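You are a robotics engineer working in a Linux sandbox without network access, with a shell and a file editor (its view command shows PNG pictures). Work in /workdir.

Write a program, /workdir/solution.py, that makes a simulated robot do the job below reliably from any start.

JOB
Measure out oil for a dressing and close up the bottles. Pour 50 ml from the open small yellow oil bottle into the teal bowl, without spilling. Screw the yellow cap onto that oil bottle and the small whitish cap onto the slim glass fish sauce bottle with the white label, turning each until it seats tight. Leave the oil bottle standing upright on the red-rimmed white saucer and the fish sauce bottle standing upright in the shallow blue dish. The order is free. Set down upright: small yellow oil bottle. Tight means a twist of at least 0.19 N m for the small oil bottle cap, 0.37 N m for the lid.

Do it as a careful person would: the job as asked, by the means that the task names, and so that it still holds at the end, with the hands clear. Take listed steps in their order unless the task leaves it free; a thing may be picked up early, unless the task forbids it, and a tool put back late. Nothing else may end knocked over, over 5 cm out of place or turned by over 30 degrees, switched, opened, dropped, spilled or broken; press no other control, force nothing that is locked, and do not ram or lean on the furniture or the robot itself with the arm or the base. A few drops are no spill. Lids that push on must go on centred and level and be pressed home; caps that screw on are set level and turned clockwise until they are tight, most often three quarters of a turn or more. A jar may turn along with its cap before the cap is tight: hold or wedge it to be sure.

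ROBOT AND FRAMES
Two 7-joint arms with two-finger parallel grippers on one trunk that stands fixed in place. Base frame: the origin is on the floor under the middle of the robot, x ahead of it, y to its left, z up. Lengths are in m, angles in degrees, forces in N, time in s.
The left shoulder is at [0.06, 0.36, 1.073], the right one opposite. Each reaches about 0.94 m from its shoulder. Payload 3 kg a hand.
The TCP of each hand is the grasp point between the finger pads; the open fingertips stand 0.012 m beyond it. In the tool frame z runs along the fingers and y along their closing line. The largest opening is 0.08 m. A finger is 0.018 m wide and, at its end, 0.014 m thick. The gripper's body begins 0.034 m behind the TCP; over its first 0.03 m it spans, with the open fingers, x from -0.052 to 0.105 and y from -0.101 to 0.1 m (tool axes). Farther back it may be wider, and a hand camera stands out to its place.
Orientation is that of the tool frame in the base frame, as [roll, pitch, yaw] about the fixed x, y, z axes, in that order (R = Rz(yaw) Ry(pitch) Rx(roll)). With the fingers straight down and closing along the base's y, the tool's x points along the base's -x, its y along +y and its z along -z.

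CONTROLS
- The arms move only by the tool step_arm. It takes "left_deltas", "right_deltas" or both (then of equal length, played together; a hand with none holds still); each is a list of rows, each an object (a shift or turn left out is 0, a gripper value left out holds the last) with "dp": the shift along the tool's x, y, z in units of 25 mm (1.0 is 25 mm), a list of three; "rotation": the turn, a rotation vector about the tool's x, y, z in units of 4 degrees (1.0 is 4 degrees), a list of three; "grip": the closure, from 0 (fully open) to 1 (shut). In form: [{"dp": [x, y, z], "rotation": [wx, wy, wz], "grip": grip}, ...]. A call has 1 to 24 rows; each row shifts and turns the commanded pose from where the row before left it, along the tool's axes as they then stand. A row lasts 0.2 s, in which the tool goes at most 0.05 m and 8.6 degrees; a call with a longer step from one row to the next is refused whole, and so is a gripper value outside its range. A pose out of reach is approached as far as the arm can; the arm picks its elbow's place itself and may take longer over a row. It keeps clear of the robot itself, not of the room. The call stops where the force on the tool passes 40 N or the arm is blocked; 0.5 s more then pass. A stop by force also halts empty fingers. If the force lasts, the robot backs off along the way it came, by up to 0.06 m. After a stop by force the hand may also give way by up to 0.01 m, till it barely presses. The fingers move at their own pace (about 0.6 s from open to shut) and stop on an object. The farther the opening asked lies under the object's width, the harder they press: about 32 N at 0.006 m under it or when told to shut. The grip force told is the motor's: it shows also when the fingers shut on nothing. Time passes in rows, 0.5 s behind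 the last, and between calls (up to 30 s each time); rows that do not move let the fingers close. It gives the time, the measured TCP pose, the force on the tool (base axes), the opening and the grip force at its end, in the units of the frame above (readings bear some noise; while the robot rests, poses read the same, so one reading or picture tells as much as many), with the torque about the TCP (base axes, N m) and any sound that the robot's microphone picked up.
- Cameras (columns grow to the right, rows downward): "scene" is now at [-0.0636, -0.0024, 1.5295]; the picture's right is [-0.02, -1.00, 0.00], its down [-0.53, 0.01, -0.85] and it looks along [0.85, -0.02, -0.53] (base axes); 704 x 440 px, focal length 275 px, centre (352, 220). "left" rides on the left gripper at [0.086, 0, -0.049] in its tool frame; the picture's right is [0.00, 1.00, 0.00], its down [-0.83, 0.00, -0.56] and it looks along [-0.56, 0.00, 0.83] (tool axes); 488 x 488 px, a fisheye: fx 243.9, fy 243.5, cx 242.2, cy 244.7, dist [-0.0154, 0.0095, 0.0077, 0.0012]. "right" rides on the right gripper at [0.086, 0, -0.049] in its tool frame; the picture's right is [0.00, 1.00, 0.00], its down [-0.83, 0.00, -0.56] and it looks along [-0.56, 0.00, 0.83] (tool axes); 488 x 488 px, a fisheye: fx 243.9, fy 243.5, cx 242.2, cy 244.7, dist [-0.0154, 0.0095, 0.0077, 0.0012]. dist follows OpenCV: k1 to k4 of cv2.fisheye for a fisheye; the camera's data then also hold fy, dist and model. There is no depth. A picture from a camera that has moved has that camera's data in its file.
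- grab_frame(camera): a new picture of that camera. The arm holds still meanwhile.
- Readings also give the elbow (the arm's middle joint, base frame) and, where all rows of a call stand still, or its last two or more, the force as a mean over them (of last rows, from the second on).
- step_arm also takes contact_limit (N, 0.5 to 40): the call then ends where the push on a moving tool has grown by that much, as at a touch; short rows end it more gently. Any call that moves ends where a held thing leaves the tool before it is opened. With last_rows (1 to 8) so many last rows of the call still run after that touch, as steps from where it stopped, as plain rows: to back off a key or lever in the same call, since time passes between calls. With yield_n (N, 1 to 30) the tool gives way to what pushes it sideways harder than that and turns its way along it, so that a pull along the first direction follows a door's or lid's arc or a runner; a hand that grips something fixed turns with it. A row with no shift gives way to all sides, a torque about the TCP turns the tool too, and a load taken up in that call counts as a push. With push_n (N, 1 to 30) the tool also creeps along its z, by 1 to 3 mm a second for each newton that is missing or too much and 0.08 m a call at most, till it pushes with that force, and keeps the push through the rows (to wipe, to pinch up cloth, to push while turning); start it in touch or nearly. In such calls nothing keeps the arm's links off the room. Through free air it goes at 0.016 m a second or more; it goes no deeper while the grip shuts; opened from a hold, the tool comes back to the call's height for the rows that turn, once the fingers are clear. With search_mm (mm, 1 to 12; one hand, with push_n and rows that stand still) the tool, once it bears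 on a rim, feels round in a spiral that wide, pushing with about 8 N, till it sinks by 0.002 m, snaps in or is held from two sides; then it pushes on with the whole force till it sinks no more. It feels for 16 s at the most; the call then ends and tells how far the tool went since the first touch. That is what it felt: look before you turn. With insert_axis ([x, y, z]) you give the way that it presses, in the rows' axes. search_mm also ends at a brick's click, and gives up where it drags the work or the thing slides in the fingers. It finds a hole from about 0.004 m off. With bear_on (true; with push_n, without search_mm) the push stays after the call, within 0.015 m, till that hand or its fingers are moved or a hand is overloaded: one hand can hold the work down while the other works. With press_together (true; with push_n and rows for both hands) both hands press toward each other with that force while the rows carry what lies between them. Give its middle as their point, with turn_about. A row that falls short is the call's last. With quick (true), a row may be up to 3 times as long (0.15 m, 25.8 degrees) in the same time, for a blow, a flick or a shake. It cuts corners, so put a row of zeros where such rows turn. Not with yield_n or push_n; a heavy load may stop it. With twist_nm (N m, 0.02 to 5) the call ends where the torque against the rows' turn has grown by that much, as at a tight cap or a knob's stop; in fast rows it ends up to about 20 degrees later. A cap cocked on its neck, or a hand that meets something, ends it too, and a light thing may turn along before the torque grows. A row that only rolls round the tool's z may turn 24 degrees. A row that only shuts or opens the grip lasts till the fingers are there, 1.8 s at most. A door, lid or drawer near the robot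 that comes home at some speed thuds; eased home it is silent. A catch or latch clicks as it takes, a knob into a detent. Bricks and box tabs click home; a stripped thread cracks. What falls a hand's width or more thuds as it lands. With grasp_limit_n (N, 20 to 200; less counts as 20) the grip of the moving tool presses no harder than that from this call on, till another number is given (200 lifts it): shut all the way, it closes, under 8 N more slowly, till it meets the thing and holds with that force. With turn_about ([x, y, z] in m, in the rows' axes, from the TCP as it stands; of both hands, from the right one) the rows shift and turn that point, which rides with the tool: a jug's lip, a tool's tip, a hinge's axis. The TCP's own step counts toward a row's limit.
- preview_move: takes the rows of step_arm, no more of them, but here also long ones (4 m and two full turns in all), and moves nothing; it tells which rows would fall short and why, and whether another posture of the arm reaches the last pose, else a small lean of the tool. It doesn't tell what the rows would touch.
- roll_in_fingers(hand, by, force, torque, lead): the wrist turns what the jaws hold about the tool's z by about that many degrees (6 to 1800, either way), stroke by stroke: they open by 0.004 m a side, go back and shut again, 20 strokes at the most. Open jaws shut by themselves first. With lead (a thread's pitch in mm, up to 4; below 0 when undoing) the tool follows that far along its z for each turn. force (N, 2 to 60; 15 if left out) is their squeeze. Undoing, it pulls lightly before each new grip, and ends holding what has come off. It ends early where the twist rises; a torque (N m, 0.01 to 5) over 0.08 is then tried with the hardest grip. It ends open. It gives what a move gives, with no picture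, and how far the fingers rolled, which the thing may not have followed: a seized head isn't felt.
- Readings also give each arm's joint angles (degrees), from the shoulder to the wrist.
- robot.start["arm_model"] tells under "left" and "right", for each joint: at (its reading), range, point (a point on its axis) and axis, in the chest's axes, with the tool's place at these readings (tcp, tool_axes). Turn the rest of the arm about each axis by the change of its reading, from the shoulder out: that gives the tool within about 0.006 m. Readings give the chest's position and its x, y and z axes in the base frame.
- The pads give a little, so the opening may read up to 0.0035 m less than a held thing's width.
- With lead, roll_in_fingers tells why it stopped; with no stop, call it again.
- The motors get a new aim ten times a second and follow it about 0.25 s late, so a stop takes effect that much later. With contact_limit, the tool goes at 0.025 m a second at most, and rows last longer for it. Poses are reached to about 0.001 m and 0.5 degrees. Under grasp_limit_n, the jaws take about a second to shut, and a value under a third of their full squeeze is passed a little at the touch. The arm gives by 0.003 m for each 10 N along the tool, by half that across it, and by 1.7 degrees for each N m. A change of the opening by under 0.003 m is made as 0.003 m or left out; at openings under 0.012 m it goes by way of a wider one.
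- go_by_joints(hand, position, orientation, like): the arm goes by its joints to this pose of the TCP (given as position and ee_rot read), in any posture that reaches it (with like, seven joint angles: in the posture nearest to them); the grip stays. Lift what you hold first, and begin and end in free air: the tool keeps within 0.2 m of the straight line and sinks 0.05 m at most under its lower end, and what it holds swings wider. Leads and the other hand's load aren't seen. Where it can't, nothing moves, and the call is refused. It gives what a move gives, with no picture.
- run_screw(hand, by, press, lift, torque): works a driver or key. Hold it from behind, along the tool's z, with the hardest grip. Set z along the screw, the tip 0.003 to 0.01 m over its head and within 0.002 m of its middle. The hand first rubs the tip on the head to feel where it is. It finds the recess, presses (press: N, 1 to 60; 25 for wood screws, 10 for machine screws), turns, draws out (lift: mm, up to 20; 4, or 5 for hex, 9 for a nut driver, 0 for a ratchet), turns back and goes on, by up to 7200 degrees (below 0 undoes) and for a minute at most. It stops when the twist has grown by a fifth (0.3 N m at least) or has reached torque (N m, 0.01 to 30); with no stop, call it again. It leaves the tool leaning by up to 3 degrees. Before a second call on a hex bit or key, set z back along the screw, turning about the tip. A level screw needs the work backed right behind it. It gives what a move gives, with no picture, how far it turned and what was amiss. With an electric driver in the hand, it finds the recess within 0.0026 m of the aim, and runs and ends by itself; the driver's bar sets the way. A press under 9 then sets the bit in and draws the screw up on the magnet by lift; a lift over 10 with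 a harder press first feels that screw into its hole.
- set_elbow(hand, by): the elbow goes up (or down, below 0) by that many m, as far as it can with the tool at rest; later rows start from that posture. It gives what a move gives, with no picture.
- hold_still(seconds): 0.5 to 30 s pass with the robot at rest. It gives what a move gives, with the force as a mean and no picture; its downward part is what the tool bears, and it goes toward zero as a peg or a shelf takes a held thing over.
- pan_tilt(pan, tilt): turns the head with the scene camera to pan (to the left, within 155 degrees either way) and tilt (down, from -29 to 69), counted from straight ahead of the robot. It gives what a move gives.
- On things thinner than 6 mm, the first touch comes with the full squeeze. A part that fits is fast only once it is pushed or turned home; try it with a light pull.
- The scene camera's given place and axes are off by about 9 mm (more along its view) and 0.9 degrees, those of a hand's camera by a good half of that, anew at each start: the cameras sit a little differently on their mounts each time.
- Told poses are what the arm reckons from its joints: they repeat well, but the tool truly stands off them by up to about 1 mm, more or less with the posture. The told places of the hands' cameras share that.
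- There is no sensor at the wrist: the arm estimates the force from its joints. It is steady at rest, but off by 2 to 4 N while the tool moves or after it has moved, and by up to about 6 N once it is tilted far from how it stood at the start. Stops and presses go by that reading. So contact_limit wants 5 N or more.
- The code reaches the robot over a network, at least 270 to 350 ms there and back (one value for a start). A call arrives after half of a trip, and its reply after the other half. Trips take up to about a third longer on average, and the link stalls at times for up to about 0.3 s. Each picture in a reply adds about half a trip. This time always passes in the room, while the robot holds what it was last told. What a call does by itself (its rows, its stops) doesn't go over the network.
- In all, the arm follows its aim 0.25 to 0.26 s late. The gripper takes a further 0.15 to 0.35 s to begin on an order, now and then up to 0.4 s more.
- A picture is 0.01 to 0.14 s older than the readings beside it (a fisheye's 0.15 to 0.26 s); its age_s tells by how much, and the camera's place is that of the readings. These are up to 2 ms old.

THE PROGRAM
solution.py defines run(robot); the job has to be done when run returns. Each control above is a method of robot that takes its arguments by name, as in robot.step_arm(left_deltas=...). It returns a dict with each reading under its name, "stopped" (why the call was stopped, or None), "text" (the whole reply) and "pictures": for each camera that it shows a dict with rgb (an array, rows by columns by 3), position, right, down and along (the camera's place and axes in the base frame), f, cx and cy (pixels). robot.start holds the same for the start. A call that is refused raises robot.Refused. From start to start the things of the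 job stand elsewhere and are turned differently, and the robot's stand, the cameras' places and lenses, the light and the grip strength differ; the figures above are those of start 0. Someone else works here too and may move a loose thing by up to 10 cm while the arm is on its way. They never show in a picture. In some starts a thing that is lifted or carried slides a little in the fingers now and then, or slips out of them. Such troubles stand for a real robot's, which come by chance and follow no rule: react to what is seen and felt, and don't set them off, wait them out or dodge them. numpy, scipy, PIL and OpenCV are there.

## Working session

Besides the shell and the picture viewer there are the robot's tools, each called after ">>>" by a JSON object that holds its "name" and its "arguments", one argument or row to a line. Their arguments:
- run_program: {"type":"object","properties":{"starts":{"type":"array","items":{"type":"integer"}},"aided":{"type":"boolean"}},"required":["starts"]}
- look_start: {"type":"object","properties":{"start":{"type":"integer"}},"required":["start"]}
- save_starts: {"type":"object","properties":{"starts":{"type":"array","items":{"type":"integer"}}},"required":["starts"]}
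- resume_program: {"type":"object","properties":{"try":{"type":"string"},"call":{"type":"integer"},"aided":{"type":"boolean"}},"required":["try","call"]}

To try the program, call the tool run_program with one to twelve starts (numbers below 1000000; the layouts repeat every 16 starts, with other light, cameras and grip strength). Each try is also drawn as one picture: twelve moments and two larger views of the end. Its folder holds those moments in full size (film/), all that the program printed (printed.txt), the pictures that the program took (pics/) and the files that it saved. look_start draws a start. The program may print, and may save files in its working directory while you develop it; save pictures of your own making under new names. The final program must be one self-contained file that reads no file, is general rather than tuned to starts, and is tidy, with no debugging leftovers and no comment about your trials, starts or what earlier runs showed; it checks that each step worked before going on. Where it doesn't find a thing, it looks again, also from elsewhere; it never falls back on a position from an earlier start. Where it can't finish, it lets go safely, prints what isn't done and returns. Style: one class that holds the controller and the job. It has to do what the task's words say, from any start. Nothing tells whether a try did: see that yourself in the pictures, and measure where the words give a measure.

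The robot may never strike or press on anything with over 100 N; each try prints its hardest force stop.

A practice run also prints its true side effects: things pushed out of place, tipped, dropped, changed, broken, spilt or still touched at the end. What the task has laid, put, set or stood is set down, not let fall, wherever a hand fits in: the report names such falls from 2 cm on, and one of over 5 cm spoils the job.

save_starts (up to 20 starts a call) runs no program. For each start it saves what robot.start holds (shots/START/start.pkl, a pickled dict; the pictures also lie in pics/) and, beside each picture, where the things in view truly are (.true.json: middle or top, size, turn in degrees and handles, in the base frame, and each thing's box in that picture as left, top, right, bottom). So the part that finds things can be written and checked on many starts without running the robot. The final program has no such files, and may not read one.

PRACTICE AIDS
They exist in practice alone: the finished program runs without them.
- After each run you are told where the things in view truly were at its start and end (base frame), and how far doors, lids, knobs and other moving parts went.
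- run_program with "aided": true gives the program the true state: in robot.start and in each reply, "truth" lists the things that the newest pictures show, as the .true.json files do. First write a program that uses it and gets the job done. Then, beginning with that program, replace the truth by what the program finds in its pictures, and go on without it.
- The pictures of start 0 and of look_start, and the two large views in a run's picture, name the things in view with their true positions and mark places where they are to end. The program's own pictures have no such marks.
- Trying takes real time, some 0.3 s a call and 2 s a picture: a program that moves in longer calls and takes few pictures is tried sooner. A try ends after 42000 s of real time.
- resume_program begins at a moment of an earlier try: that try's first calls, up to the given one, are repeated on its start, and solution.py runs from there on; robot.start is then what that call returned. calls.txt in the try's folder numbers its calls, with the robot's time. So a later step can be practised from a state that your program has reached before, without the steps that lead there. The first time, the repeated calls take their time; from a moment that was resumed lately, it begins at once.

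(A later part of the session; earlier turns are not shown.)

```bash
cd /workdir; cat src/c_find.py src/d_oil.py
```

```text
def ramp(value, low, high):
    return np.clip((value - low) / (high - low), 0, 1)


def with_layers(pic):
    """Adds to a picture one image per colour of interest, and where it shows the room at all."""
    rgb = cv2.GaussianBlur(pic["rgb"].astype(np.float32), (0, 0), 0.7) + 4
    rows, cols = np.indices(rgb.shape[:2])
    shown = (cols > 3) & (cols < cols.max() - 3) & (rows > 3) & (rows < rows.max() - 3)
    if "dist" in pic:
        shown &= np.hypot(cols - pic["cx"], rows - pic["cy"]) < 262
        shown &= rows < 425 - 0.0011 * (cols - pic["cx"]) ** 2
    plain = shown & (rgb.min(2) > 0.62 * rgb.max(2)) & (rgb.min(2) > 60) & (rgb.max(2) < 240)
    if plain.sum() > 2000:
        cast = np.median(rgb[plain] / rgb[plain].mean(1, keepdims=True), 0)
        rgb /= (cast / [1.04, 1.0, 0.96]).astype(np.float32)
    r, g, b = np.moveaxis(rgb, 2, 0)
    yellow = (np.minimum(r, g) - b) / np.maximum(r, g)
    red = (r - g) / r
    light = np.log(rgb.min(2))
    around = cv2.medianBlur(np.clip(rgb.min(2), 1, 255).astype(np.uint8), 61).astype(np.float32)
    pale = ramp(light - np.log(around), 0.02, 0.3) * ramp(rgb.min(2) / rgb.max(2), 0.6, 0.75)
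    brown = ramp(red, 0.13, 0.3) * ramp((g - b) / r, 0.02, 0.1) * ramp(yellow, 0.5, 0.35)
    rim = cv2.morphologyEx(red, cv2.MORPH_TOPHAT, np.ones((7, 7), np.uint8))
    layers = dict(
        yellow=yellow, red=red, light=light, pale=pale, dark=-np.log(r),
        oil=ramp(yellow, 0.25, 0.5),
        teal=ramp((g - r) / g, 0.12, 0.4) * ramp((b - g) / g, 0.25, 0.1) * ramp(b / g, 0.55, 0.75),
        blue=ramp((b - r) / b, 0.15, 0.45) * ramp((b - g) / b, 0.08, 0.22),
        rim=ramp(cv2.dilate(rim, np.ones((3, 3), np.uint8)), 0.04, 0.2),
        body=np.maximum(pale, brown),
        shown=shown.astype(np.float32))
    return dict(pic, **layers)


def pattern(name):
    """What marks a thing: (layer, weight, points as [sideways, away from the viewer, up])."""
    radius, height = RADIUS[name], HEIGHT[name]

    def disc(r, z, count=12):
        return ring(z * UP, r, np.arange(count) * 360 / count + 10)[0]

    def upright(sideways, heights):
        return np.array([[s, 0, z] for s in sideways for z in heights])

    if name in ("bowl", "dish"):
        layer = "teal" if name == "bowl" else "blue"
        inside = np.vstack([disc(radius - 0.007, height), disc(0.03, height, 6)])
        outside = np.vstack([disc(radius + 0.009, height)[:6], disc(radius + 0.009, 0.5 * height)[[6, 11]]])
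        return [(layer, 1, inside), (layer, -1, outside)]
    if name == "saucer":
        return [("rim", 1, disc(radius - 0.001, height, 20)),
                ("rim", -0.5, disc(radius - 0.022, height)), ("rim", -0.5, disc(radius + 0.022, height))]
    if name == "oil":
        inside = np.vstack([upright([-0.025, 0.025], [0.01, 0.05, 0.1, 0.15]), upright([0], [0.2, 0.238]),
                            [[0, -0.022, 0], [0, -0.024, 0.003]]])
        outside = np.vstack([upright([-0.046, 0.046], [0.03, 0.09, 0.15]), upright([-0.028, 0.028], [0.235]),
                             [[0, -0.046, 0], [0, 0.02, 0.256]]])
        return [("oil", 1, inside), ("oil", -1, outside)]
    if name == "sauce":
        heights = [0.008, 0.02, 0.032, 0.044, 0.056]
        return [("body", 0.75, upright([-0.012, 0, 0.012], heights)),
                ("body", -0.75, upright([-0.031, 0.031], heights)),
                ("body", 0.15, np.array([[0, -0.013, 0.004]])), ("body", -0.15, np.array([[0, -0.031, 0]])),
                ("pale", 0.3, disc(0.012, 0.15, 8)[4:]), ("pale", -0.3, upright([-0.024, 0.024], [0.14, 0.155]))]
    layer = "oil" if name == "oil cap" else "pale"
    inside = np.vstack([disc(0.55 * radius, height, 6), upright([-0.5 * radius, 0.5 * radius], [0.003])])
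    outside = np.vstack([disc(radius + 0.009, height)[:6], disc(radius + 0.009, 0)[6:]])
    return [(layer, 1, inside), (layer, -1.5, outside)]


def likeness(pic, name, feet):
    """How well a thing standing at each of these places matches a picture, and whether it is in view."""
    away = unit((feet - pic["position"]) * [1, 1, 0])
    axes = np.stack([np.cross(away, UP), away, np.broadcast_to(UP, away.shape)], 1)
    score, shown = 0, []
    for layer, weight, points in pattern(name):
        pixels = project(pic, feet[:, None] + points @ axes)
        seen = sample(pic["shown"], pixels)
        score = score + weight * (sample(pic[layer], pixels) * seen).sum(1) / np.maximum(seen.sum(1), 1)
        shown.append(seen)
    in_view = np.hstack(shown).mean(1) > 0.7
    return score * in_view, in_view


def find_edge(pics, behind):
    """The worktop's front edge, before the given places: its inward direction and its distance."""
    middle = np.mean(behind, 0)
    offsets, sideways = np.arange(-0.42, 0, 0.003), np.linspace(-0.3, 0.3, 41)

    def strength(heading):
        line = middle + offsets[:, None, None] * towards(heading) + sideways[:, None] * towards(heading + 90)
        rows = []
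        for pic in pics:
            pixels = project(pic, line)
            seen = sample(pic["shown"], pixels) > 0.9
            colour = np.stack([sample(pic["light"], pixels), 3 * sample(pic["yellow"], pixels)])
            step = (np.roll(colour, 1, 1) - np.roll(colour, -1, 1)) * (np.roll(seen, 1, 0) & np.roll(seen, -1, 0))
            rows.append(np.linalg.norm(np.clip(step, -0.3, 0.3).mean(2), axis=0))
        total = np.mean([cv2.dilate(row[:, None], np.ones((3, 1)))[:, 0] for row in rows], 0)
        total[[0, 1, -2, -1]] = 0
        return total * (offsets < np.min((behind - middle) @ towards(heading)) - 0.02)

    heading = max(heading_of(middle) + np.arange(-45, 46), key=lambda h: np.sort(strength(h))[-12:].sum())
    profile = strength(heading)
    last = np.flatnonzero(profile > 0.45 * profile.max())[-1]
    return towards(heading), float(middle @ towards(heading) + offsets[last] - 0.006)
def bore(height):
    """Inner radius of the oil bottle at a height."""
    return np.interp(height, *SHAPES["oil"]) - 0.0018


def oil_volume(level):
    """Millilitres in the upright oil bottle that is filled to a level."""
    return float(np.pi * np.mean(bore(np.linspace(0.002, level, 200)) ** 2) * (level - 0.002) * 1e6)


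def brim_tilt(volume):
    """Tilt in degrees at which so much oil just reaches the bottle's lip."""
    heights = np.linspace(0.002, HEIGHT["oil"], 300)
    radius = bore(heights)
    tilts = np.arange(100.0, 40.0, -0.5)
    surface = radius[-1] - (HEIGHT["oil"] - heights) / np.tan(np.radians(tilts[:, None]))
    x = np.clip(surface / radius, -1, 1)
    kept = np.mean(radius ** 2 * (np.arccos(x) - x * np.sqrt(1 - x * x)), 1) * np.ptp(heights) * 1e6
    return float(np.interp(volume, kept, tilts))


def fit_oil_bottle(pic, foot):
    """The foot of the upright oil bottle from its side outlines, and the share of these that was found."""
    heights = np.r_[np.arange(0.02, 0.166, 0.004), np.arange(0.176, 0.216, 0.004)]

    def outline(x):
        return flanks(SHAPES["oil"], np.r_[x, foot[2]], UP, pic["position"], heights)

    x, share = fit_outline(pic, pic["yellow"], outline, foot[:2], (16, 6, 3), 0.1)
    return np.r_[x, foot[2]], share


def oil_level(pic, foot):
    """Height of the oil in the standing bottle, from the dark far rim of its surface, and that rim's contrast."""
    step = 0.0001
    levels = np.arange(0.05, min(0.21, pic["position"][2] - foot[2]), step)
    radial = ring(np.zeros(3), 1.0, heading_of(foot - pic["position"]) + np.linspace(-55, 55, 61))[0]
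    dark = sample(pic["dark"], project(pic, foot + levels[:, None, None] * UP + bore(levels)[:, None, None] * radial))
    above = np.max([dark[k:len(dark) - 60 + k] for k in range(20, 60, 5)], 0)
    contrast = np.quantile(dark[:-60] - above, 0.35, axis=1)
    rim = 10 + contrast[10:].argmax()
    near = np.arange(rim - 5, rim + 25)
    fall = np.median(dark[near - 4] - dark[near + 4], 1)
    weight = np.clip(fall - 0.6 * fall.max(), 1e-9, None)
    return float(weight @ levels[near] / weight.sum()), float(contrast[rim])


def oil_bottle_in_hand(pic, height):
    """Foot and axis, in the tool frame, of the oil bottle that was gripped at a height, and the share of its outline found."""
    heights = np.r_[np.arange(0.135, 0.167, 0.002), np.arange(0.174, 0.206, 0.002)]

    def lie(x):
        axis = unit(np.array([0.1, x[0], x[1]]))
        return np.array([0.0, x[2], x[3]]) - (height + x[4]) * axis, axis

    def outline(x):
        return flanks(SHAPES["oil"], *lie(x), pic["position"], heights)

    x, share = fit_outline(pic, pic["yellow"], outline, [0, 0, 0, 0.003, 0], (24, 12, 6, 3), 0.1)
    return *lie(x), share


def pouring_pose(bowl, heading, direction, tilt):
    """Pose of a hand with this heading that tilts the oil bottle along a direction, to over the bowl."""
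    lean = turn(tilt * towards(direction + 90))
    cos, sin = np.cos(np.radians(tilt)), np.sin(np.radians(tilt))
    reach = HEIGHT["oil"] - CARRY_AT["oil"]
    mouth = bowl - (0.018 + reach * (1 - sin)) * towards(direction)
    mouth += max(0.028 + HEIGHT["oil"] * cos + RADIUS["oil"] * sin, HEIGHT["bowl"] + 0.039) * UP
    position, axes = side_pose(np.zeros(3), heading, -reach)
    return mouth + lean @ position, lean @ axes
```

```bash
cd /workdir; cat src/e_arm.py src/f_job.py
```

```text
# ---------------------------------------------------------------- the arms

# The hand as balls in the tool frame (x, y, z, radius): fingers, body, camera, wrist.
HAND_BALLS = np.array(
    [[0, y, z, 0.011] for y in (-0.048, 0.048) for z in (-0.004, -0.024)]
    + [[0, y, z, 0.03] for y in (-0.074, -0.037, 0, 0.037, 0.074) for z in (-0.062, -0.085)]
    + [[-0.025, 0, -0.061, 0.027], [0.09, 0, -0.064, 0.024], [0.055, 0, -0.085, 0.02]]
    + [[0, 0, z, 0.048] for z in (-0.125, -0.165, -0.207, -0.25)])
WRIST_BALLS = len(HAND_BALLS) - 4
TRUNK_BALLS = np.array([[0, 0, z, 0.16] for z in (0.9, 1.05, 1.2, 1.35, 1.5)])
WOUND_BACK = {"left": 80, "right": 170}          # heading, from the arm's own, that leaves 250 degrees clockwise
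NO_PLAN = dict(rating=-1.0, cost=9.0)
DOWN_POSTURE = np.array([0, 20, 0, 90, 0, 70, -45], float)
SIDE_POSTURES = np.array([[0, 30, 0, 100, 115, 60, 35], [0, 30, 0, 100, -115, 60, -35]], float)


def arm_model(start, hand):
    """An arm's joints and tool in the base frame, at the joint angles given with them."""
    model = {key: np.array(value, float) for key, value in start["arm_model"][hand].items()
             if key in ("at", "range", "point", "axis", "tcp", "tool_axes")}
    chest, axes = np.array(start["chest position"]), np.array(start["chest axes"])
    tool = Rotation.from_matrix((model["tool_axes"] @ axes).T).as_matrix()
    return dict(model, point=chest + model["point"] @ axes, axis=unit(model["axis"] @ axes),
                tcp=chest + model["tcp"] @ axes, tool_axes=tool)


def forward(model, angles):
    """TCP, tool axes and the joints' points and axes for rows of joint angles."""
    lean, shift = np.tile(np.eye(3), (len(angles), 1, 1)), np.zeros((len(angles), 3))
    points, axes = [], []
    for point, axis, change in zip(model["point"], model["axis"], (angles - model["at"]).T):
        points.append(lean @ point + shift)
        axes.append(lean @ axis)
        lean = lean @ turn(change[:, None] * axis)
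        shift = points[-1] - lean @ point
    return lean @ model["tcp"] + shift, lean @ model["tool_axes"], np.stack(points, 1), np.stack(axes, 1)


def inverse(model, angles, positions, tools, steps, swivel=1.0):
    """Joint angles near the given ones for tool poses, and the degrees left to the joints' limits (-1: not reached)."""
    low, high = model["range"].T
    low = np.maximum(low, [-999, -999, -999, 28, -999, -10, -999])       # no straight elbow, no folded wrist
    freedom = np.array([1, 1, swivel, 1, 1, 1, 1])
    for step in range(steps + 1):
        tcp, tool, points, axes = forward(model, angles)
        twist = Rotation.from_matrix(tools @ tool.transpose(0, 2, 1)).as_rotvec()
        error = np.hstack([positions - tcp, 0.3 * twist])
        reached = np.linalg.norm(error, axis=1) < 0.001
        if step == steps or reached.all():
            break
        slopes = np.concatenate([np.cross(axes, tcp[:, None] - points), 0.3 * axes], 2) * freedom[:, None]
        change = (slopes @ np.linalg.solve(slopes.transpose(0, 2, 1) @ slopes + 2e-4 * np.eye(6), error[..., None]))[..., 0]
        change *= 0.4 / np.maximum(abs(change).max(1, keepdims=True), 0.4)
        angles = np.clip(angles + np.degrees(change) * freedom, low, high)
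    return angles, np.where(reached, np.minimum(angles - low, high - angles).min(1), -1.0)


def carried(balls, tcp, tool):
    """Balls of the tool frame in the base frame, for rows of tool poses."""
    centres = tcp[:, None] + balls[:, :3] @ tool.transpose(0, 2, 1)
    return np.concatenate([centres, np.broadcast_to(balls[:, 3:], centres.shape[:2] + (1,))], 2)


def arm_balls(model, angles):
    """Hand, forearm and upper arm as balls, for rows of joint angles."""
    tcp, tool, points, _ = forward(model, angles)
    shoulder, elbow, wrist = points[:, 1:2], points[:, 3:4], points[:, 4:5]
    centres = np.concatenate([wrist + np.linspace(0, 1, 6)[:, None] * (elbow - wrist), (shoulder + elbow) / 2], 1)
    radii = np.broadcast_to(np.array([0.075, 0.085, 0.08, 0.08, 0.09, 0.09, 0.09])[:, None], centres.shape[:2] + (1,))
    return np.concatenate([carried(HAND_BALLS, tcp, tool), np.concatenate([centres, radii], 2)], 1)


def bottle_balls(name):
    """A carried bottle as balls in the tool frame."""
    heights = np.linspace(0.65 * RADIUS[name], HEIGHT[name] - 0.01, 8)
    return np.column_stack([heights - CARRY_AT[name], 0 * heights, 0 * heights, np.interp(heights, *SHAPES[name])])


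def room_to_things(balls, places):
    """Least distance from each row of balls to things that stand at these places."""
    room = np.ones(len(balls))
    for name, foot in places.items():
        beside = np.linalg.norm(balls[..., :2] - foot[:2], axis=-1)
        for top, radius in zip(*SHAPES[name]):
            apart = np.hypot(np.maximum(beside - radius, 0), np.maximum(balls[..., 2] - foot[2] - top, 0))
            room = np.minimum(room, (apart - balls[..., 3]).min(1))
    return room


def room_to_balls(balls, others):
    """Least distance from each row of balls to other balls."""
    apart = cdist(balls[..., :3].reshape(-1, 3), others[:, :3]) - others[:, 3]
    return (apart.min(1).reshape(balls.shape[:2]) - balls[..., 3]).min(1)


def worth(plan):
    """A plan's rating, less what speaks against it; the first bit of room counts most."""
    return 2 * np.sqrt(plan["rating"]) - plan["cost"] if plan["rating"] > 0 else -9.0


def best_of(plans):
    return max(plans, key=worth, default=NO_PLAN)


def rated(plans, *ratings):
    """The plans with their ratings lowered to the least of further ones."""
    return [dict(plan, rating=min(plan["rating"], *more)) for plan, *more in zip(plans, *ratings)]
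# ---------------------------------------------------------------- the job

class Job:
    """Measures out the oil, caps both bottles and stands them on their dishes.

    Every step starts and ends with both hands empty and at rest. A step that meets trouble raises
    RuntimeError, lets go on its way out, and is planned anew after a fresh look round.
    """

    def __init__(self, robot):
        self.robot = robot
        self.state = dict(robot.start)
        self.arms = {hand: arm_model(robot.start, hand) for hand in HANDS}
        self.offsets = {}                        # of the hand cameras from their nominal places
        self.scene_shift = np.zeros(2)           # of the scene camera's picture, in pixels
        self.inward, self.edge = None, None      # the worktop's front edge
        self.places = {}                         # the foot of each thing
        self.rests = {}                          # each arm's joint angles at rest
        self.holding = dict.fromkeys(HANDS)
        self.full_volume = None                  # millilitres in the oil bottle before the first pour
        self.poured = 0.0
        self.flow_gain = 1.0
        self.done = set()

    # ------------------------------------------------------------ planning
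    # A rating tells how much room a motion leaves, to things and to the joints' limits:
    # 1 and more is ample, 0 and less is none.

    def depth(self, place):
        """How far a place lies behind the worktop's front edge."""
        return place @ self.inward - self.edge

    def but(self, *names):
        return {name: place for name, place in self.places.items() if name not in names}

    def resting_balls(self, hand):
        return arm_balls(self.arms[hand], self.rests[hand][None])[0]

    def rest_pose(self, hand):
        tcp, tool, _, _ = forward(self.arms[hand], self.rests[hand][None])
        return tcp[0], tool[0]

    def choose_rests(self):
        """Rest postures: high before the worktop, well apart, the cameras facing the things."""
        middle = np.mean(list(self.places.values()), 0)
        for hand, side in zip(HANDS, (1, -1)):
            arm = self.arms[hand]
            position = at_height(arm["point"][1] + 0.4 * towards(heading_of(self.inward) + 8 * side), HOVER + 0.03)
            tool = down_axes(heading_of(middle - position), 10)
            self.rests[hand] = inverse(arm, DOWN_POSTURE[None], position[None], tool[None], 40, 0.0)[0][0]

    def room(self, balls, places):
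        """Least distance from each row of balls to the things and to what stands behind, beside and over them."""
        saucer = self.places["saucer"]
        where = np.stack([self.depth(balls[..., :3]), (balls[..., :3] - saucer) @ np.cross(UP, self.inward),
                          balls[..., 2] - COUNTER], -1)
        blocks = [([FREE_DEPTH, -9, 0], [9, -0.125, 0.29]),
                  ([max(FREE_DEPTH, self.depth(saucer) + 0.1), -0.125, 0], [9, 9, 0.29]),
                  ([0.04, 0.22, 0], [9, 9, 0.33]),
                  ([0.28, -9, 0.53], [9, 9, 9])]
        apart = [np.linalg.norm(where - np.clip(where, low, high), axis=-1) for low, high in blocks]
        return np.minimum((np.min(apart, 0) - balls[..., 3]).min(1), room_to_things(balls, places))

    def rate_postures(self, hand, angles, places, others=None):
        balls = arm_balls(self.arms[hand], angles)
        others = np.vstack([TRUNK_BALLS, self.resting_balls(OTHER[hand]) if others is None else others])
        body = balls[:, 4:]
        above = np.hypot(np.minimum(self.depth(body[..., :3]) + 0.02, 0), np.maximum(body[..., 2] - COUNTER, 0))
        return np.min([self.room(balls, places) / 0.03, room_to_balls(balls, others) / 0.04,
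                       ((above - body[..., 3]).min(1) - 0.004) / 0.006], 0)

    def rate(self, hand, angles, paths, places, others=None, load=None, onto=None, fresh=False):
        """Ratings of paths that are followed from the given joint angles, and the angles at their ends.

        A load is a carried bottle, which may come near the thing named by onto. With fresh, the
        angles only suggest the kind of posture for the first pose.
        """
        ratings = np.full(len(paths), 1.6)
        angles = np.array(np.broadcast_to(angles, (len(paths), 7)))
        for k in range(len(paths[0]) if paths else 0):
            live = np.flatnonzero(ratings > 0)
            if not len(live):
                break
            tcp, tool = (np.array([paths[i][k][part] for i in live]) for part in (0, 1))
            steps, swivel = (25, 0.0) if fresh and k == 0 else (8, 1.0)
            angles[live], margin = inverse(self.arms[hand], angles[live], tcp, tool, steps, swivel)
            found = [ratings[live], (margin - 4) / 16, self.rate_postures(hand, angles[live], places, others)]
            if load:
                around = {name: place for name, place in places.items() if name != onto}
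                found.append(self.room(carried(bottle_balls(load), tcp, tool), around) / 0.015)
            ratings[live] = np.min(found, 0)
        return ratings, angles

    def rate_swing(self, hand, angles, places):
        """Ratings of the ways by joints between these angles and the rest posture."""
        shares = (0.15, 0.3, 0.5, 0.7, 0.85)
        return np.min([self.rate_postures(hand, angles + s * (self.rests[hand] - angles), places) for s in shares], 0) - 0.5

    def side_way(self, foot, heading, height):
        """The way out of a side grip: back, up, and forward of the worktop."""
        position, tool = side_pose(foot, heading, height, STAND_OFF)
        above = at_height(position, HOVER)
        front = above - self.inward * max(self.depth(above) - 0.05, 0)
        return [(position, tool), (at_height((above + front) / 2, HOVER - 0.07), tool), (front, tool)]

    def rate_side_ways(self, hand, angles, foot, headings, height, places, others=None, fresh=False):
        """Ratings of the ways from side grips to rest, and the joint angles at the grips and high up."""
        grips = [side_pose(foot, heading, height) for heading in headings]
        at_grip, low = self.rate(hand, angles, [[grip] for grip in grips], places, others, fresh=fresh)
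        ways = [spaced(self.side_way(foot, heading, height), 2) for heading in headings]
        on_way, high = self.rate(hand, low, ways, places)
        return np.min([at_grip, on_way, self.rate_swing(hand, high, places)], 0), low, high

    def side_grips(self, hand, foot, height, places, others=None):
        """The ways to grip a bottle from the side, best first."""
        headings = np.repeat(heading_of(self.inward) + np.arange(-100, 101, 10), len(SIDE_POSTURES))
        seeds = np.tile(SIDE_POSTURES, (len(headings) // len(SIDE_POSTURES), 1))
        ratings, low, high = self.rate_side_ways(hand, seeds, foot, headings, height, places, others, fresh=True)
        return [dict(rating=ratings[i], hand=hand, heading=headings[i], height=height, angles=low[i], high=high[i])
                for i in np.argsort(-ratings) if ratings[i] > 0]

    def routes(self, start, end, lift):
        """Ways for a hand with a bottle from one pose to over another, each with what speaks against it."""
        for rise, bend, cost in ((lift, 0, 0), (lift, 0.07, 0.15), (0.095, 0, 0.3), (0.095, 0.1, 0.4), (0.21, 0, 0.7)):
            z = max(start[0][2] + rise, end[0][2])
            middle = between(start, end, 2)[0]
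            middle = middle[0] - bend * self.inward, middle[1]
            yield [(at_height(position, z), tool) for position, tool in (start, middle, end)], cost

    def plan_carry(self, name, source, target, onto=None, places=None):
        """The best way to carry a bottle from one place to another with one hand."""
        places = places or self.but(name)
        height, best = CARRY_AT[name], NO_PLAN
        for hand in HANDS:
            ends = self.side_grips(hand, target, height, places)[:8]
            grips = self.side_grips(hand, source, height, places)[:8] if ends else []
            options = [dict(grip, route=route, end=end["heading"], cost=cost + abs(end["heading"] - grip["heading"]) / 400)
                       for grip in grips for end in ends if grip["angles"][4] * end["angles"][4] > 0
                       for route, cost in self.routes(side_pose(source, grip["heading"], height),
                                                      side_pose(target, end["heading"], height), LIFT[name])]
            if options:
                ratings, angles = self.rate(hand, [o["angles"] for o in options],
                                            [spaced(o["route"], 4) for o in options], places, load=name, onto=onto)
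                leaving = self.rate_side_ways(hand, angles, target, [o["end"] for o in options], height, places)[0]
                best = best_of([best] + rated(options, ratings, leaving))
        return dict(best, target=target)

    def plan_pour(self, source):
        """The best way to take the oil bottle from a place and tilt it over the bowl."""
        places, bowl, options = self.but("oil"), self.places["bowl"], []
        for hand in HANDS:
            grips = self.side_grips(hand, source, CARRY_AT["oil"], places)[:8]
            tilts = [dict(facing=facing, direction=facing + skew, angles=seed, rating=9, cost=abs(abs(skew) - 35) / 100)
                     for facing in heading_of(self.inward) + np.arange(-90, 91, 10) for skew in (-48, -35, -22, 22, 35, 48)
                     for seed in SIDE_POSTURES if any(seed[4] * grip["angles"][4] > 0 for grip in grips)]

            def rate_tilting(options, angles, fresh):
                paths = [[pouring_pose(bowl, o["facing"], o["direction"], tilt) for tilt in (0, 20, 35, 50, 63, 76, 89)]
                         for o in options]
                return self.rate(hand, angles, paths, places, load="oil", onto="bowl", fresh=fresh)[0]

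            if not tilts:
                continue
            tilts = sorted(rated(tilts, rate_tilting(tilts, [t["angles"] for t in tilts], True)), key=worth)[-14:]
            pairs = [dict(grip, facing=tilt["facing"], direction=tilt["direction"], route=route,
                          cost=tilt["cost"] + cost + gap(route[0][0], route[-1][0]) + abs(tilt["facing"] - grip["heading"]) / 400)
                     for grip in grips for tilt in tilts if grip["angles"][4] * tilt["angles"][4] > 0
                     for route, cost in self.routes(side_pose(source, grip["heading"], grip["height"]),
                                                    pouring_pose(bowl, tilt["facing"], tilt["direction"], 0), LIFT["oil"])]
            ratings, angles = self.rate(hand, [p["angles"] for p in pairs], [spaced(p["route"], 3) for p in pairs],
                                        places, load="oil")
            options += rated(pairs, ratings, rate_tilting(pairs, angles, False))
        return best_of(options)

    def top_way(self, hand, position, tool):
        """The way out of a grip from above: up, and on toward the shoulder as far as the reach demands."""
        shoulder, way = self.arms[hand]["point"][1], []
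        for z, stretch in ((position[2] + 0.03, 9), (max(position[2] + 0.04, COUNTER + 0.13), 0.71), (COUNTER + 0.31, 0.7)):
            reach = np.sqrt(stretch ** 2 - (z + 0.207 - shoulder[2]) ** 2) + 0.088
            way.append((at_height(shoulder + (position - shoulder) * min(1, reach / gap(position, shoulder)), z), tool))
        return way

    def plan_pick(self, hand, cap, places, others=None):
        """The best way to pick up a cap from above, with room for a quarter turn that centres it."""
        position = self.places[cap] + CAP_GRIP * UP
        tools = [down_axes(heading) for heading in heading_of(position - self.arms[hand]["point"][1]) + np.arange(-105, 196, 15)]
        paths = [[(position, tool @ turn([0, 0, roll])) for roll in (0, 30, 60, 90)]
                 + self.top_way(hand, position, tool @ turn([0, 0, 90])) for tool in tools]
        ratings, _ = self.rate(hand, DOWN_POSTURE, paths, places, others, fresh=True)
        return best_of([dict(rating=rating, tool=tool, cost=abs(k - 10) / 100) for k, (rating, tool) in enumerate(zip(ratings, tools))])

    def screwing_pose(self, hand, name, foot):
        """Pose at which a cap meets its bottle, with the wrist wound back for a long clockwise turn."""
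        position = foot + (HEIGHT[name] + 0.005) * UP
        return position, down_axes(heading_of(position - self.arms[hand]["point"][1]) + WOUND_BACK[hand])

    def free_spots(self, name):
        """Places near the front of the worktop where a bottle can stand with room around it."""
        along = np.cross(UP, self.inward)
        spots = [(self.edge + depth) * self.inward + side * along + COUNTER * UP
                 for depth in np.arange(RADIUS[name] + 0.025, 0.2, 0.03)
                 for side in np.arange(self.places["dish"] @ along - 0.02, self.places["saucer"] @ along, 0.03)]
        return [spot for spot in spots
                if all(gap(spot, place) > RADIUS[name] + RADIUS[other] + 0.025 for other, place in self.but(name).items())]

    def plan_capping(self, name, spots):
        """The best of these spots for capping a bottle, with the grips of the holding and the turning hand."""
        cap, here, places, best = CAP[name], self.places[name], self.but(name), NO_PLAN
        options = []
        for hand in HANDS:
            if self.plan_pick(hand, cap, self.but(name, cap))["rating"] > 0:
                poses = [self.screwing_pose(hand, name, spot) for spot in spots]
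                paths = [self.top_way(hand, position, tool)[::-1] + [(position, tool @ turn([0, 0, roll])) for roll in range(0, 241, 60)]
                         for position, tool in poses]
                ratings, angles = self.rate(hand, DOWN_POSTURE, paths, places, TRUNK_BALLS, fresh=True)
                options += [dict(rating=rating, capper=hand, spot=spot, arm=arm_balls(self.arms[hand], a[None])[0, WRIST_BALLS:],
                                 cost=0.0 if spot is here else 0.3 + gap(spot, here) / 2)
                            for rating, spot, a in zip(ratings, spots, angles)]
        for option in sorted(options, key=lambda o: o["cost"] - min(o["rating"], 1)):
            holder, spot = OTHER[option["capper"]], option["spot"]

            def still_best(plan):
                option["rating"] = min(option["rating"], plan["rating"], 1.1)
                return option["rating"] > 0 and worth(option) > worth(best) + 0.05

            around = dict(self.but(cap), **{name: spot})
            if not still_best(option) or not still_best(self.plan_pick(option["capper"], cap, around)):
                continue
            holds = []
            for grip in self.side_grips(holder, spot, HOLD_AT[name], places, option["arm"])[:5]:
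                pick = self.plan_pick(option["capper"], cap, around, arm_balls(self.arms[holder], grip["angles"][None])[0])
                holds.append(dict(rating=min(grip["rating"], pick["rating"]), cost=0, grip=grip, tool=pick["tool"]))
            hold = best_of(holds)
            if not still_best(hold):
                continue
            carry = None if spot is here else self.plan_carry(name, here, spot)
            if carry is None or still_best(carry):
                best = dict(option, grip=hold["grip"], tool=hold["tool"], carry=carry)
        return best

    def plan_detour(self, name, plan_from):
        """A carry to a free spot from which a step, planned by plan_from(spot), has more room."""
        here, best = self.places[name], NO_PLAN
        spots = sorted(self.free_spots(name), key=lambda spot: -min(gap(spot, p) - RADIUS[n] for n, p in self.but(name).items()))
        tried = []
        for spot in spots:
            if len(tried) < 12 and best["rating"] < 1 and all(gap(spot, other) > 0.07 for other in tried):
                tried.append(spot)
                onward = plan_from(spot)["rating"]
                if onward > max(best["rating"], 0):
                    carry = self.plan_carry(name, here, spot)
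                    best = best_of([best, dict(carry, rating=min(carry["rating"], onward))])
        return best
```

```bash
cd /workdir; cat src/g_ctl.py; cat dev/common.py dev/devjob.py; cat solution.py; cat dev/lg.sh
```

```text
    # ------------------------------------------------------------ controller

    def call(self, control, **arguments):
        try:
            reply = getattr(self.robot, control)(**arguments)
        except self.robot.Refused as refusal:
            raise RuntimeError(f"{control} was refused: {refusal}") from None
        self.state.update(reply)
        return reply

    def pose(self, hand):
        tool = Rotation.from_euler("xyz", self.state[hand + "_ee_rot"], degrees=True).as_matrix()
        return np.array(self.state[hand + "_position"]), tool

    def angles(self, hand):
        return np.array(self.state[hand + "_joint angles"])

    def opening(self, hand):
        return self.state[hand + "_gripper_width"]

    def follow(self, hand, poses, **options):
        """Leads a hand through poses, one to a row. Returns why it was stopped, or None."""
        for first in range(0, len(poses), 24):
            path = [self.pose(hand)] + poses[first:first + 24]
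            rows = [dict(dp=(a[1].T @ (b[0] - a[0]) / 0.025).tolist(), rotation=(turn_between(a[1], b[1]) / 4).tolist())
                    for a, b in zip(path, path[1:])]
            stopped = self.call("step_arm", **{hand + "_deltas": rows}, **options)["stopped"]
            if stopped:
                return stopped
        return None

    def legs(self, hand, poses, step, angle):
        """The way from where a hand is through the poses, in steps of at most that length and angle."""
        path = []
        for a, b in zip([self.pose(hand)] + poses, poses):
            size = max(np.linalg.norm(b[0] - a[0]) / step, np.linalg.norm(turn_between(a[1], b[1])) / angle)
            path += between(a, b, max(1, int(np.ceil(size))))
        return path

    def move(self, hand, poses, step=0.035, angle=7.5):
        """Moves a hand through free air along the poses, and checks that it got there."""
        stopped = self.follow(hand, self.legs(hand, poses, step, angle))
        position, tool = self.pose(hand)
        if stopped or np.linalg.norm(position - poses[-1][0]) > 0.006 or np.linalg.norm(turn_between(tool, poses[-1][1])) > 3:
            raise RuntimeError(f"the {hand} hand didn't get where it should: {stopped or 'out of reach'}")

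    def lower(self, hand, z, force):
        """Lowers a hand slowly to a height, or till it touches with that force. Tells whether it touched."""
        position, tool = self.pose(hand)
        return bool(self.follow(hand, self.legs(hand, [(at_height(position, z), tool)], 0.003, 1), contact_limit=force))

    def swing(self, hand, angles):
        """Takes an arm by its joints to another posture."""
        tcp, tool, _, _ = forward(self.arms[hand], angles[None])
        with warnings.catch_warnings():
            warnings.simplefilter("ignore")      # level fingers lie on the Euler angles' pole
            orientation = Rotation.from_matrix(tool[0]).as_euler("xyz", degrees=True)
        stopped = self.call("go_by_joints", hand=hand, position=tcp[0].tolist(), orientation=orientation.tolist(),
                            like=angles.tolist())["stopped"]
        if stopped:
            raise RuntimeError(f"the {hand} arm was stopped: {stopped}")

    def open(self, hand, width=0.08):
        self.call("step_arm", **{hand + "_deltas": [dict(grip=1 - width / 0.08)]})
        self.holding[hand] = None

    def grip(self, hand, name, width):
        """Shuts a hand on a thing, and checks that it is about as wide as it should be."""
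        self.call("step_arm", **{hand + "_deltas": [dict(grip=1.0), {}, {}]}, grasp_limit_n=30 if name == "oil" else 200)
        if not 0.72 * width < self.opening(hand) < width + 0.005:
            raise RuntimeError(f"the {hand} hand missed the {TITLE[name]}")
        self.holding[hand] = name
import sys,glob,json,pickle,re,numpy as np,cv2
np.set_printoptions(precision=4,suppress=True,linewidth=200)
src=''.join(open(f).read()+'\n' for f in sorted(glob.glob('/workdir/src/[a-z]_*.py')))
exec(compile(src,'/tmp/all_src.py','exec'))
import linecache; linecache.cache['/tmp/all_src.py']=(len(src),None,src.splitlines(True),'/tmp/all_src.py')
from cam import loadpic,save
def shot(s):
    d=pickle.load(open(f'/workdir/shots/{s}/start.pkl','rb'))
    T={}
    for c in ('scene','left','right'):
        for t in json.load(open(f'/workdir/shots/{s}/pics/000_{c}.true.json'))['things']: T[t['name']]=t
    return d,T
def grid_show(ims,cols,f='/tmp/m.png'):
    H=max(i.shape[0] for i in ims);W=max(i.shape[1] for i in ims)
    out=np.zeros(((len(ims)+cols-1)//cols*H,cols*W,3),np.uint8)
    for k,i in enumerate(ims):
        if i.ndim==2: i=np.dstack([i]*3)
        out[k//cols*H:k//cols*H+i.shape[0],k%cols*W:k%cols*W+i.shape[1]]=i
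    cv2.imwrite(f,out[:,:,::-1])
from common import *
import time,os,traceback
TN={'oil':'small oil bottle','oil cap':'small oil bottle cap','bowl':'cheese bowl','saucer':'saucer','sauce':'fish sauce bottle','sauce cap':'lid','dish':'shallow dish'}
NT={v:k for k,v in TN.items()}
class Dev(Job):
    def __init__(s,robot):
        s.log=open('log.txt','w',buffering=1); s.n=0; s.T={}; s.t0=time.time(); s.start=int(os.getcwd().split('start')[-1]); super().__init__(robot); s.note_truth(robot.start)
    def say(s,*a): print(*a,file=s.log)
    def note_truth(s,r):
        for t in r.get('truth') or []:
            if t['name'] in NT: s.T[NT[t['name']]]=t
    def call(s,control,**k):
        t0=time.time(); r=super().call(control,**k); s.n+=1
        if control=='grab_frame': s.say(s.n,'pic',k['camera']); return r
        h=k.get('hand') or ('left' if 'left_deltas' in k else 'right' if 'right_deltas' in k else None)
        extra=[l for l in r['text'].split('\n') if not l.startswith(('left_','right_','chest','head','t:')) and 'joints allow' not in l]
        o={a:b for a,b in k.items() if a not in ('left_deltas','right_deltas','hand','position','orientation','like')}
        for hh in ([h] if h else HANDS):
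            g=lambda x:s.state[hh+'_'+x]
            s.say(s.n,control[:5],hh[0],'t%.1f w%.0f'%(s.state['t'],time.time()-t0),g('position'),'F',g('force'),'Tz',g('torque')[2],'g',g('gripper_width'),g('finger_force'),'q',[round(x) for x in g('joint angles')],o or '',(r['stopped'] or '')[:150],extra or '')
        return r
import sys,os
sys.path.insert(0,'/workdir/dev')
from devjob import *
LAY=pickle.load(open('/workdir/dev/layouts.pkl','rb'))
# start: bottle, held, offset mm, way of turning
CASE={1:('sauce',1,(0,0),'own'),17:('sauce',1,(2.5,0),'roll'),33:('sauce',0,(0,0),'own'),49:('sauce',1,(0,-3.5),'own'),
      6:('sauce',1,(0,1.5),'own'),22:('sauce',0,(0,0),'own'),38:('sauce',1,(-2,-2),'roll'),
      7:('oil',1,(0,0),'own'),23:('oil',1,(2.5,0),'roll'),39:('oil',0,(0,0),'own'),55:('oil',1,(0,-3.5),'own'),71:('oil',1,(-1.5,1.5),'own')}
def run(robot):
    j=Dev(robot); name,held,off,way=CASE[j.start]; cap=CAP[name]
    P,j.inward,j.edge=LAY[j.start%16]; j.places=dict(P); j.choose_rests()
    def pic(h):
        j.call('grab_frame',camera=h)
        for k in (name,cap):
            if k in j.T: j.places[k]=at_height(j.T[k]['centre'],COUNTER)
        j.say('   TRUTH',*[(j.T[k]['centre'],j.T[k].get('turn')) for k in (name,cap) if k in j.T])
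    for h in HANDS: j.swing(h,j.rests[h]); pic(h)
    j.say(j.T[name])
    p=j.plan_capping(name,[j.places[name]]); g=p['grip']; H,C=g['hand'],p['capper']; foot=j.places[name]
    way_h=j.side_way(foot,g['heading'],g['height'])
    if held:
        j.swing(H,g['high']); pic(H)
        j.move(H,[way_h[1],side_pose(foot,g['heading'],0.13,0.09)]); pic(H); j.move(H,[way_h[0]]); pic(H)
        foot=j.places[name]; j.move(H,[side_pose(foot,g['heading'],g['height'],0.04)],0.02); pic(H)
        j.move(H,[side_pose(foot,g['heading'],g['height'])],0.02); j.grip(H,name,2*RADIUS[name]); pic(H)
    pos=j.places[cap]+CAP_GRIP*UP; tool=p['tool']; w=j.top_way(C,pos,tool); t2=tool@turn([0,0,90]); D=2*RADIUS[cap]
    j.move(C,w[:0:-1]); pic(C); pos=j.places[cap]+CAP_GRIP*UP
    j.move(C,[(pos+0.03*UP,tool)]); pic(C); j.open(C,D+0.02); j.move(C,[(pos,tool)],0.015); j.grip(C,cap,D); j.open(C,D+0.012); j.move(C,[(pos,t2)]); j.grip(C,cap,D); pic(C)
    s,st=j.screwing_pose(C,name,j.places[name]); s=s+np.r_[off,0]/1000
    up=j.top_way(C,pos,t2); dn=j.top_way(C,s,st)[::-1]
    mid=((up[-1][0]+dn[0][0])/2,down_axes(heading_of(s-j.arms[C]['point'][1])+(0 if C=='left' else 60)))
    j.move(C,up+[mid]+dn); pic(C); j.move(C,[(s+0.016*UP,st)]); pic(C)
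    j.lower(C,s[2]-0.006,6); pic(C); z0=j.pose(C)[0][2]
    j.call('step_arm',**{C+'_deltas':[{}]*3},push_n=8,search_mm=5); pic(C); z1=j.pose(C)[0][2]
    tq={'oil':0.35,'sauce':0.55}[name]; out=[]
    j.call('hold_still',seconds=0.5)
    if way=='own':
        for k in range(3):
            if k:
                j.open(C,D+0.01); j.call('step_arm',**{C+'_deltas':[{'rotation':[0,0,-done/48]}]*12}); j.grip(C,cap,D)
            q0=j.angles(C)[6]
            r=j.call('step_arm',**{C+'_deltas':[{'rotation':[0,0,2.4]}]*24},push_n=8 if held else 28,twist_nm=tq); done=abs(j.angles(C)[6]-q0)
            j.call('hold_still',seconds=0.5); pic(C); out.append('%.0f%s'%(done,'!' if r['stopped'] else ''))
    if held:
        for k in range(2):
            r=j.call('roll_in_fingers',hand=C,by=720 if way=='roll' else 180,force=20,torque=tq,lead=3); pic(C)
    j.open(C,D+0.012); j.move(C,[(j.pose(C)[0]+0.03*UP,j.pose(C)[1])]); pic(C)
    if held: j.open(H); j.move(H,way_h); j.swing(H,j.rests[H])
    print('wall %.0f'%(time.time()-j.t0),z0,z1,out)
#!/bin/bash
# lg.sh run from-pattern [lines]
sed -n "/$2/,\$p" /workdir/runs/$1/log.txt | grep -v ' pic ' | sed -E "s/q \[[^]]*, (-?[0-9]+)\]/q7 \1/; s/step_ //; s/stopped in row/row/; s/\((left|right) hand\)//; s/; the commanded pose.*//; s/[][',{}]//g; s/ w[0-9]+//; s/the force on the tool changed by as much as was asked/touch/; s/ +/ /g" | cut -c1-${4:-230} | head -${3:-40}
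```

```bash
cd /workdir; for s in 49 7 55; do echo == $s; dev/lg.sh 010_start$s contact_limit 40 200 | grep -v TRUTH | grep -v hold_ | head -16; done
```

```text
== 49
32 r t52.3 0.6228 -0.0469 1.1018 F -1.2 -0.5 1.4 Tz 0.02 g 0.0267 37.9 q7 -166 contact_limit: 6 row 5 : touch
34 r t64.9 0.6246 -0.0421 1.0905 F -1.5 0.4 -0.3 Tz 0.01 g 0.0267 37.9 q7 -166 push_n: 8 search_mm: 5 row 3 : it sank and bears again or is held from two sides
37 r t72.2 0.6242 -0.0422 1.0879 F -4.2 -1.4 7.0 Tz 0.2 g 0.0267 38.0 q7 60 push_n: 8 twist_nm: 0.55 
40 r t76.1 0.6234 -0.0421 1.0881 F 0.9 -0.3 0.4 Tz 0.15 g 0.0377 0.0 q7 60 
41 r t79.3 0.6243 -0.0418 1.0837 F 0.0 1.0 0.8 Tz 0.06 g 0.0377 0.0 q7 -161 
42 r t81.1 0.6244 -0.042 1.0838 F -0.5 1.8 1.1 Tz 0.05 g 0.027 37.8 q7 -161 grasp_limit_n: 200 
43 r t82.9 0.624 -0.042 1.0834 F -1.1 -0.3 0.6 Tz -0.16 g 0.0269 38.0 q7 -126 push_n: 8 twist_nm: 0.55 row 5 : the torque grew by the amount asked
46 r t85.9 0.624 -0.0419 1.0834 F -1.1 -0.2 -0.3 Tz 0.09 g 0.0379 0.1 q7 -127 
47 r t89.1 0.6241 -0.042 1.0835 F -0.9 0.9 -0.2 Tz 0.07 g 0.0379 0.1 q7 -161 
48 r t90.9 0.6241 -0.0417 1.0835 F -0.9 1.0 0.0 Tz 0.06 g 0.0276 37.5 q7 -160 grasp_limit_n: 200 
49 r t92.2 0.6244 -0.0414 1.0832 F -1.1 1.4 1.7 Tz -0.04 g 0.0269 37.4 q7 -147 push_n: 8 twist_nm: 0.55 row 3 : the torque grew by the amount asked
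52 roll_ r t124.8 0.6202 -0.0394 1.0835 F -2.1 2.8 -0.3 Tz 0.25 g 0.0419 0.0 q7 -4 by: 180 force: 20 torque: 0.55 lead: 3 the twist at the wrist rose to the torque asked for fingers rolled: 167.0 stro
54 roll_ r t168.9 0.6235 -0.0413 1.085 F -0.3 0.5 -0.7 Tz 0.14 g 0.0425 0.0 q7 52 by: 180 force: 20 torque: 0.55 lead: 3 fingers rolled: 180.0 strokes: 5
56 r t170.9 0.6235 -0.0413 1.0849 F -0.4 0.6 -0.6 Tz 0.15 g 0.0395 0.0 q7 52 
57 r t171.9 0.6228 -0.0414 1.1145 F -1.1 0.3 -1.0 Tz -0.01 g 0.0395 0.1 q7 52 
59 l t173.8 0.6219 -0.039 0.9862 F -1.4 -4.3 0.8 Tz 0.58 g 0.08 0.1 q7 31 
== 7
32 l t54.9 0.6026 0.1012 1.1704 F 0.4 0.7 0.8 Tz 0.05 g 0.0344 38.9 q7 82 contact_limit: 6 row 8 : touch
34 l t73.0 0.6076 0.0995 1.1709 F -5.5 2.2 7.2 Tz 0.01 g 0.0344 38.6 q7 83 push_n: 8 search_mm: 5 the left tool went since the first touch: 0.0052 -0.0016 0.0004
37 l t80.6 0.6077 0.099 1.1681 F -5.2 0.2 5.2 Tz 0.03 g 0.0344 38.8 q7 -146 push_n: 8 twist_nm: 0.35 
40 l t84.8 0.6071 0.0989 1.1681 F 1.0 -0.7 -0.4 Tz -0.04 g 0.0454 0.0 q7 -146 
41 l t88.1 0.6094 0.0992 1.1644 F 1.4 1.4 0.1 Tz 0.04 g 0.0455 0.1 q7 81 
42 l t89.9 0.6087 0.1005 1.1654 F -2.6 3.9 3.5 Tz -0.02 g 0.0347 38.8 q7 81 grasp_limit_n: 200 
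43 l t92.5 0.6086 0.0992 1.1643 F 0.9 0.9 0.7 Tz -0.03 g 0.0348 39.3 q7 14 push_n: 8 twist_nm: 0.35 row 8 : the torque grew by the amount asked
46 l t95.7 0.6089 0.0987 1.1643 F 1.2 -0.3 0.5 Tz 0.04 g 0.0457 0.0 q7 14 
47 l t99.0 0.6085 0.099 1.1644 F 2.3 -0.6 0.9 Tz 0.03 g 0.0457 0.0 q7 81 
48 l t100.9 0.6085 0.0991 1.1646 F -0.7 0.5 1.4 Tz -0.05 g 0.035 38.9 q7 80 grasp_limit_n: 200 
49 l t102.1 0.6072 0.0996 1.1644 F -0.3 -1.5 0.7 Tz -0.25 g 0.0346 39.4 q7 77 push_n: 8 twist_nm: 0.35 row 2 : the torque grew by the amount asked
52 roll_ l t116.5 0.607 0.0996 1.1641 F 1.3 -1.3 0.1 Tz -0.04 g 0.0538 0.0 q7 68 by: 180 force: 20 torque: 0.35 lead: 3 the twist at the wrist rose to the torque asked for fingers rolled: 2.0 strokes:
54 roll_ l t130.8 0.6075 0.0998 1.1641 F 1.5 -0.7 -0.8 Tz -0.04 g 0.053 0.0 q7 66 by: 180 force: 20 torque: 0.35 lead: 3 the twist at the wrist rose to the torque asked for fingers rolled: 1.0 strokes
56 l t132.8 0.6075 0.0998 1.1641 F 1.5 -0.7 -0.9 Tz -0.04 g 0.047 0.0 q7 66 
57 l t133.8 0.6081 0.1001 1.1936 F 1.6 0.5 0.3 Tz -0.06 g 0.047 0.1 q7 66 
59 r t136.0 0.604 0.0979 1.0306 F 1.0 -1.2 0.3 Tz 0.0 g 0.0794 0.0 q7 22 
== 55
32 l t52.0 0.6027 0.0985 1.1802 F -1.2 0.1 3.3 Tz -0.16 g 0.0345 34.5 q7 83 contact_limit: 6 row 5 : touch
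34 l t57.6 0.6053 0.1006 1.1683 F -1.5 -0.6 1.3 Tz -0.08 g 0.0345 34.5 q7 82 push_n: 8 search_mm: 5 row 3 : it sank and bears again or is held from two sides
37 l t66.3 0.6051 0.1008 1.1697 F -0.9 1.2 2.9 Tz -0.08 g 0.0345 34.0 q7 -138 push_n: 8 twist_nm: 0.35 row 24 : the force on the tool passed its limit at 43 N (the readings are from after the stop)
40 l t69.4 0.6049 0.1008 1.1687 F 1.1 -0.1 2.3 Tz -0.01 g 0.0455 0.0 q7 -138 stops so far: 1 the hardest at 43 N
41 l t72.6 0.6058 0.1003 1.1688 F -0.7 -1.7 1.8 Tz 0.05 g 0.0455 0.0 q7 81 stops so far: 1 the hardest at 43 N
42 l t74.5 0.6048 0.101 1.169 F -0.3 -1.2 1.5 Tz 0.01 g 0.0349 35.0 q7 81 grasp_limit_n: 200 stops so far: 1 the hardest at 43 N
43 l t80.9 0.6038 0.101 1.1665 F -6.0 1.4 6.7 Tz -0.26 g 0.035 34.6 q7 -148 push_n: 8 twist_nm: 0.35 stops so far: 1 the hardest at 43 N
46 l t85.1 0.6033 0.1008 1.1665 F -0.6 -1.3 0.7 Tz -0.12 g 0.045 0.2 q7 -148 stops so far: 1 the hardest at 43 N
47 l t88.3 0.6056 0.1007 1.1635 F -0.5 -0.1 0.9 Tz -0.02 g 0.045 0.1 q7 80 stops so far: 1 the hardest at 43 N
48 l t90.1 0.6047 0.101 1.1633 F -1.2 -0.2 -0.2 Tz -0.1 g 0.035 34.6 q7 79 grasp_limit_n: 200 stops so far: 1 the hardest at 43 N
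49 l t92.0 0.6052 0.1011 1.1627 F -2.5 -0.3 1.3 Tz -0.38 g 0.0348 35.3 q7 39 push_n: 8 twist_nm: 0.35 row 6 : the torque grew by the amount asked
52 roll_ l t106.6 0.6064 0.1006 1.1625 F 0.5 -0.6 1.3 Tz 0.11 g 0.0537 0.1 q7 29 by: 180 force: 20 torque: 0.35 lead: 3 the twist at the wrist rose to the torque asked for stops so far: 1 the hardest 
54 roll_ l t120.6 0.6068 0.1006 1.1625 F 0.2 0.3 0.6 Tz -0.05 g 0.053 0.1 q7 25 by: 180 force: 20 torque: 0.35 lead: 3 the twist at the wrist rose to the torque asked for stops so far: 1 the hardest a
56 l t122.5 0.6068 0.1006 1.1624 F 0.0 0.3 0.5 Tz -0.06 g 0.047 0.1 q7 25 stops so far: 1 the hardest at 43 N
57 l t123.5 0.6068 0.1011 1.1919 F 1.9 -1.5 2.8 Tz -0.2 g 0.047 0.1 q7 25 stops so far: 1 the hardest at 43 N
59 r t125.3 0.6019 0.0978 1.0303 F -0.7 -1.9 1.8 Tz 0.04 g 0.0798 0.1 q7 21 stops so far: 1 the hardest at 43 N
```

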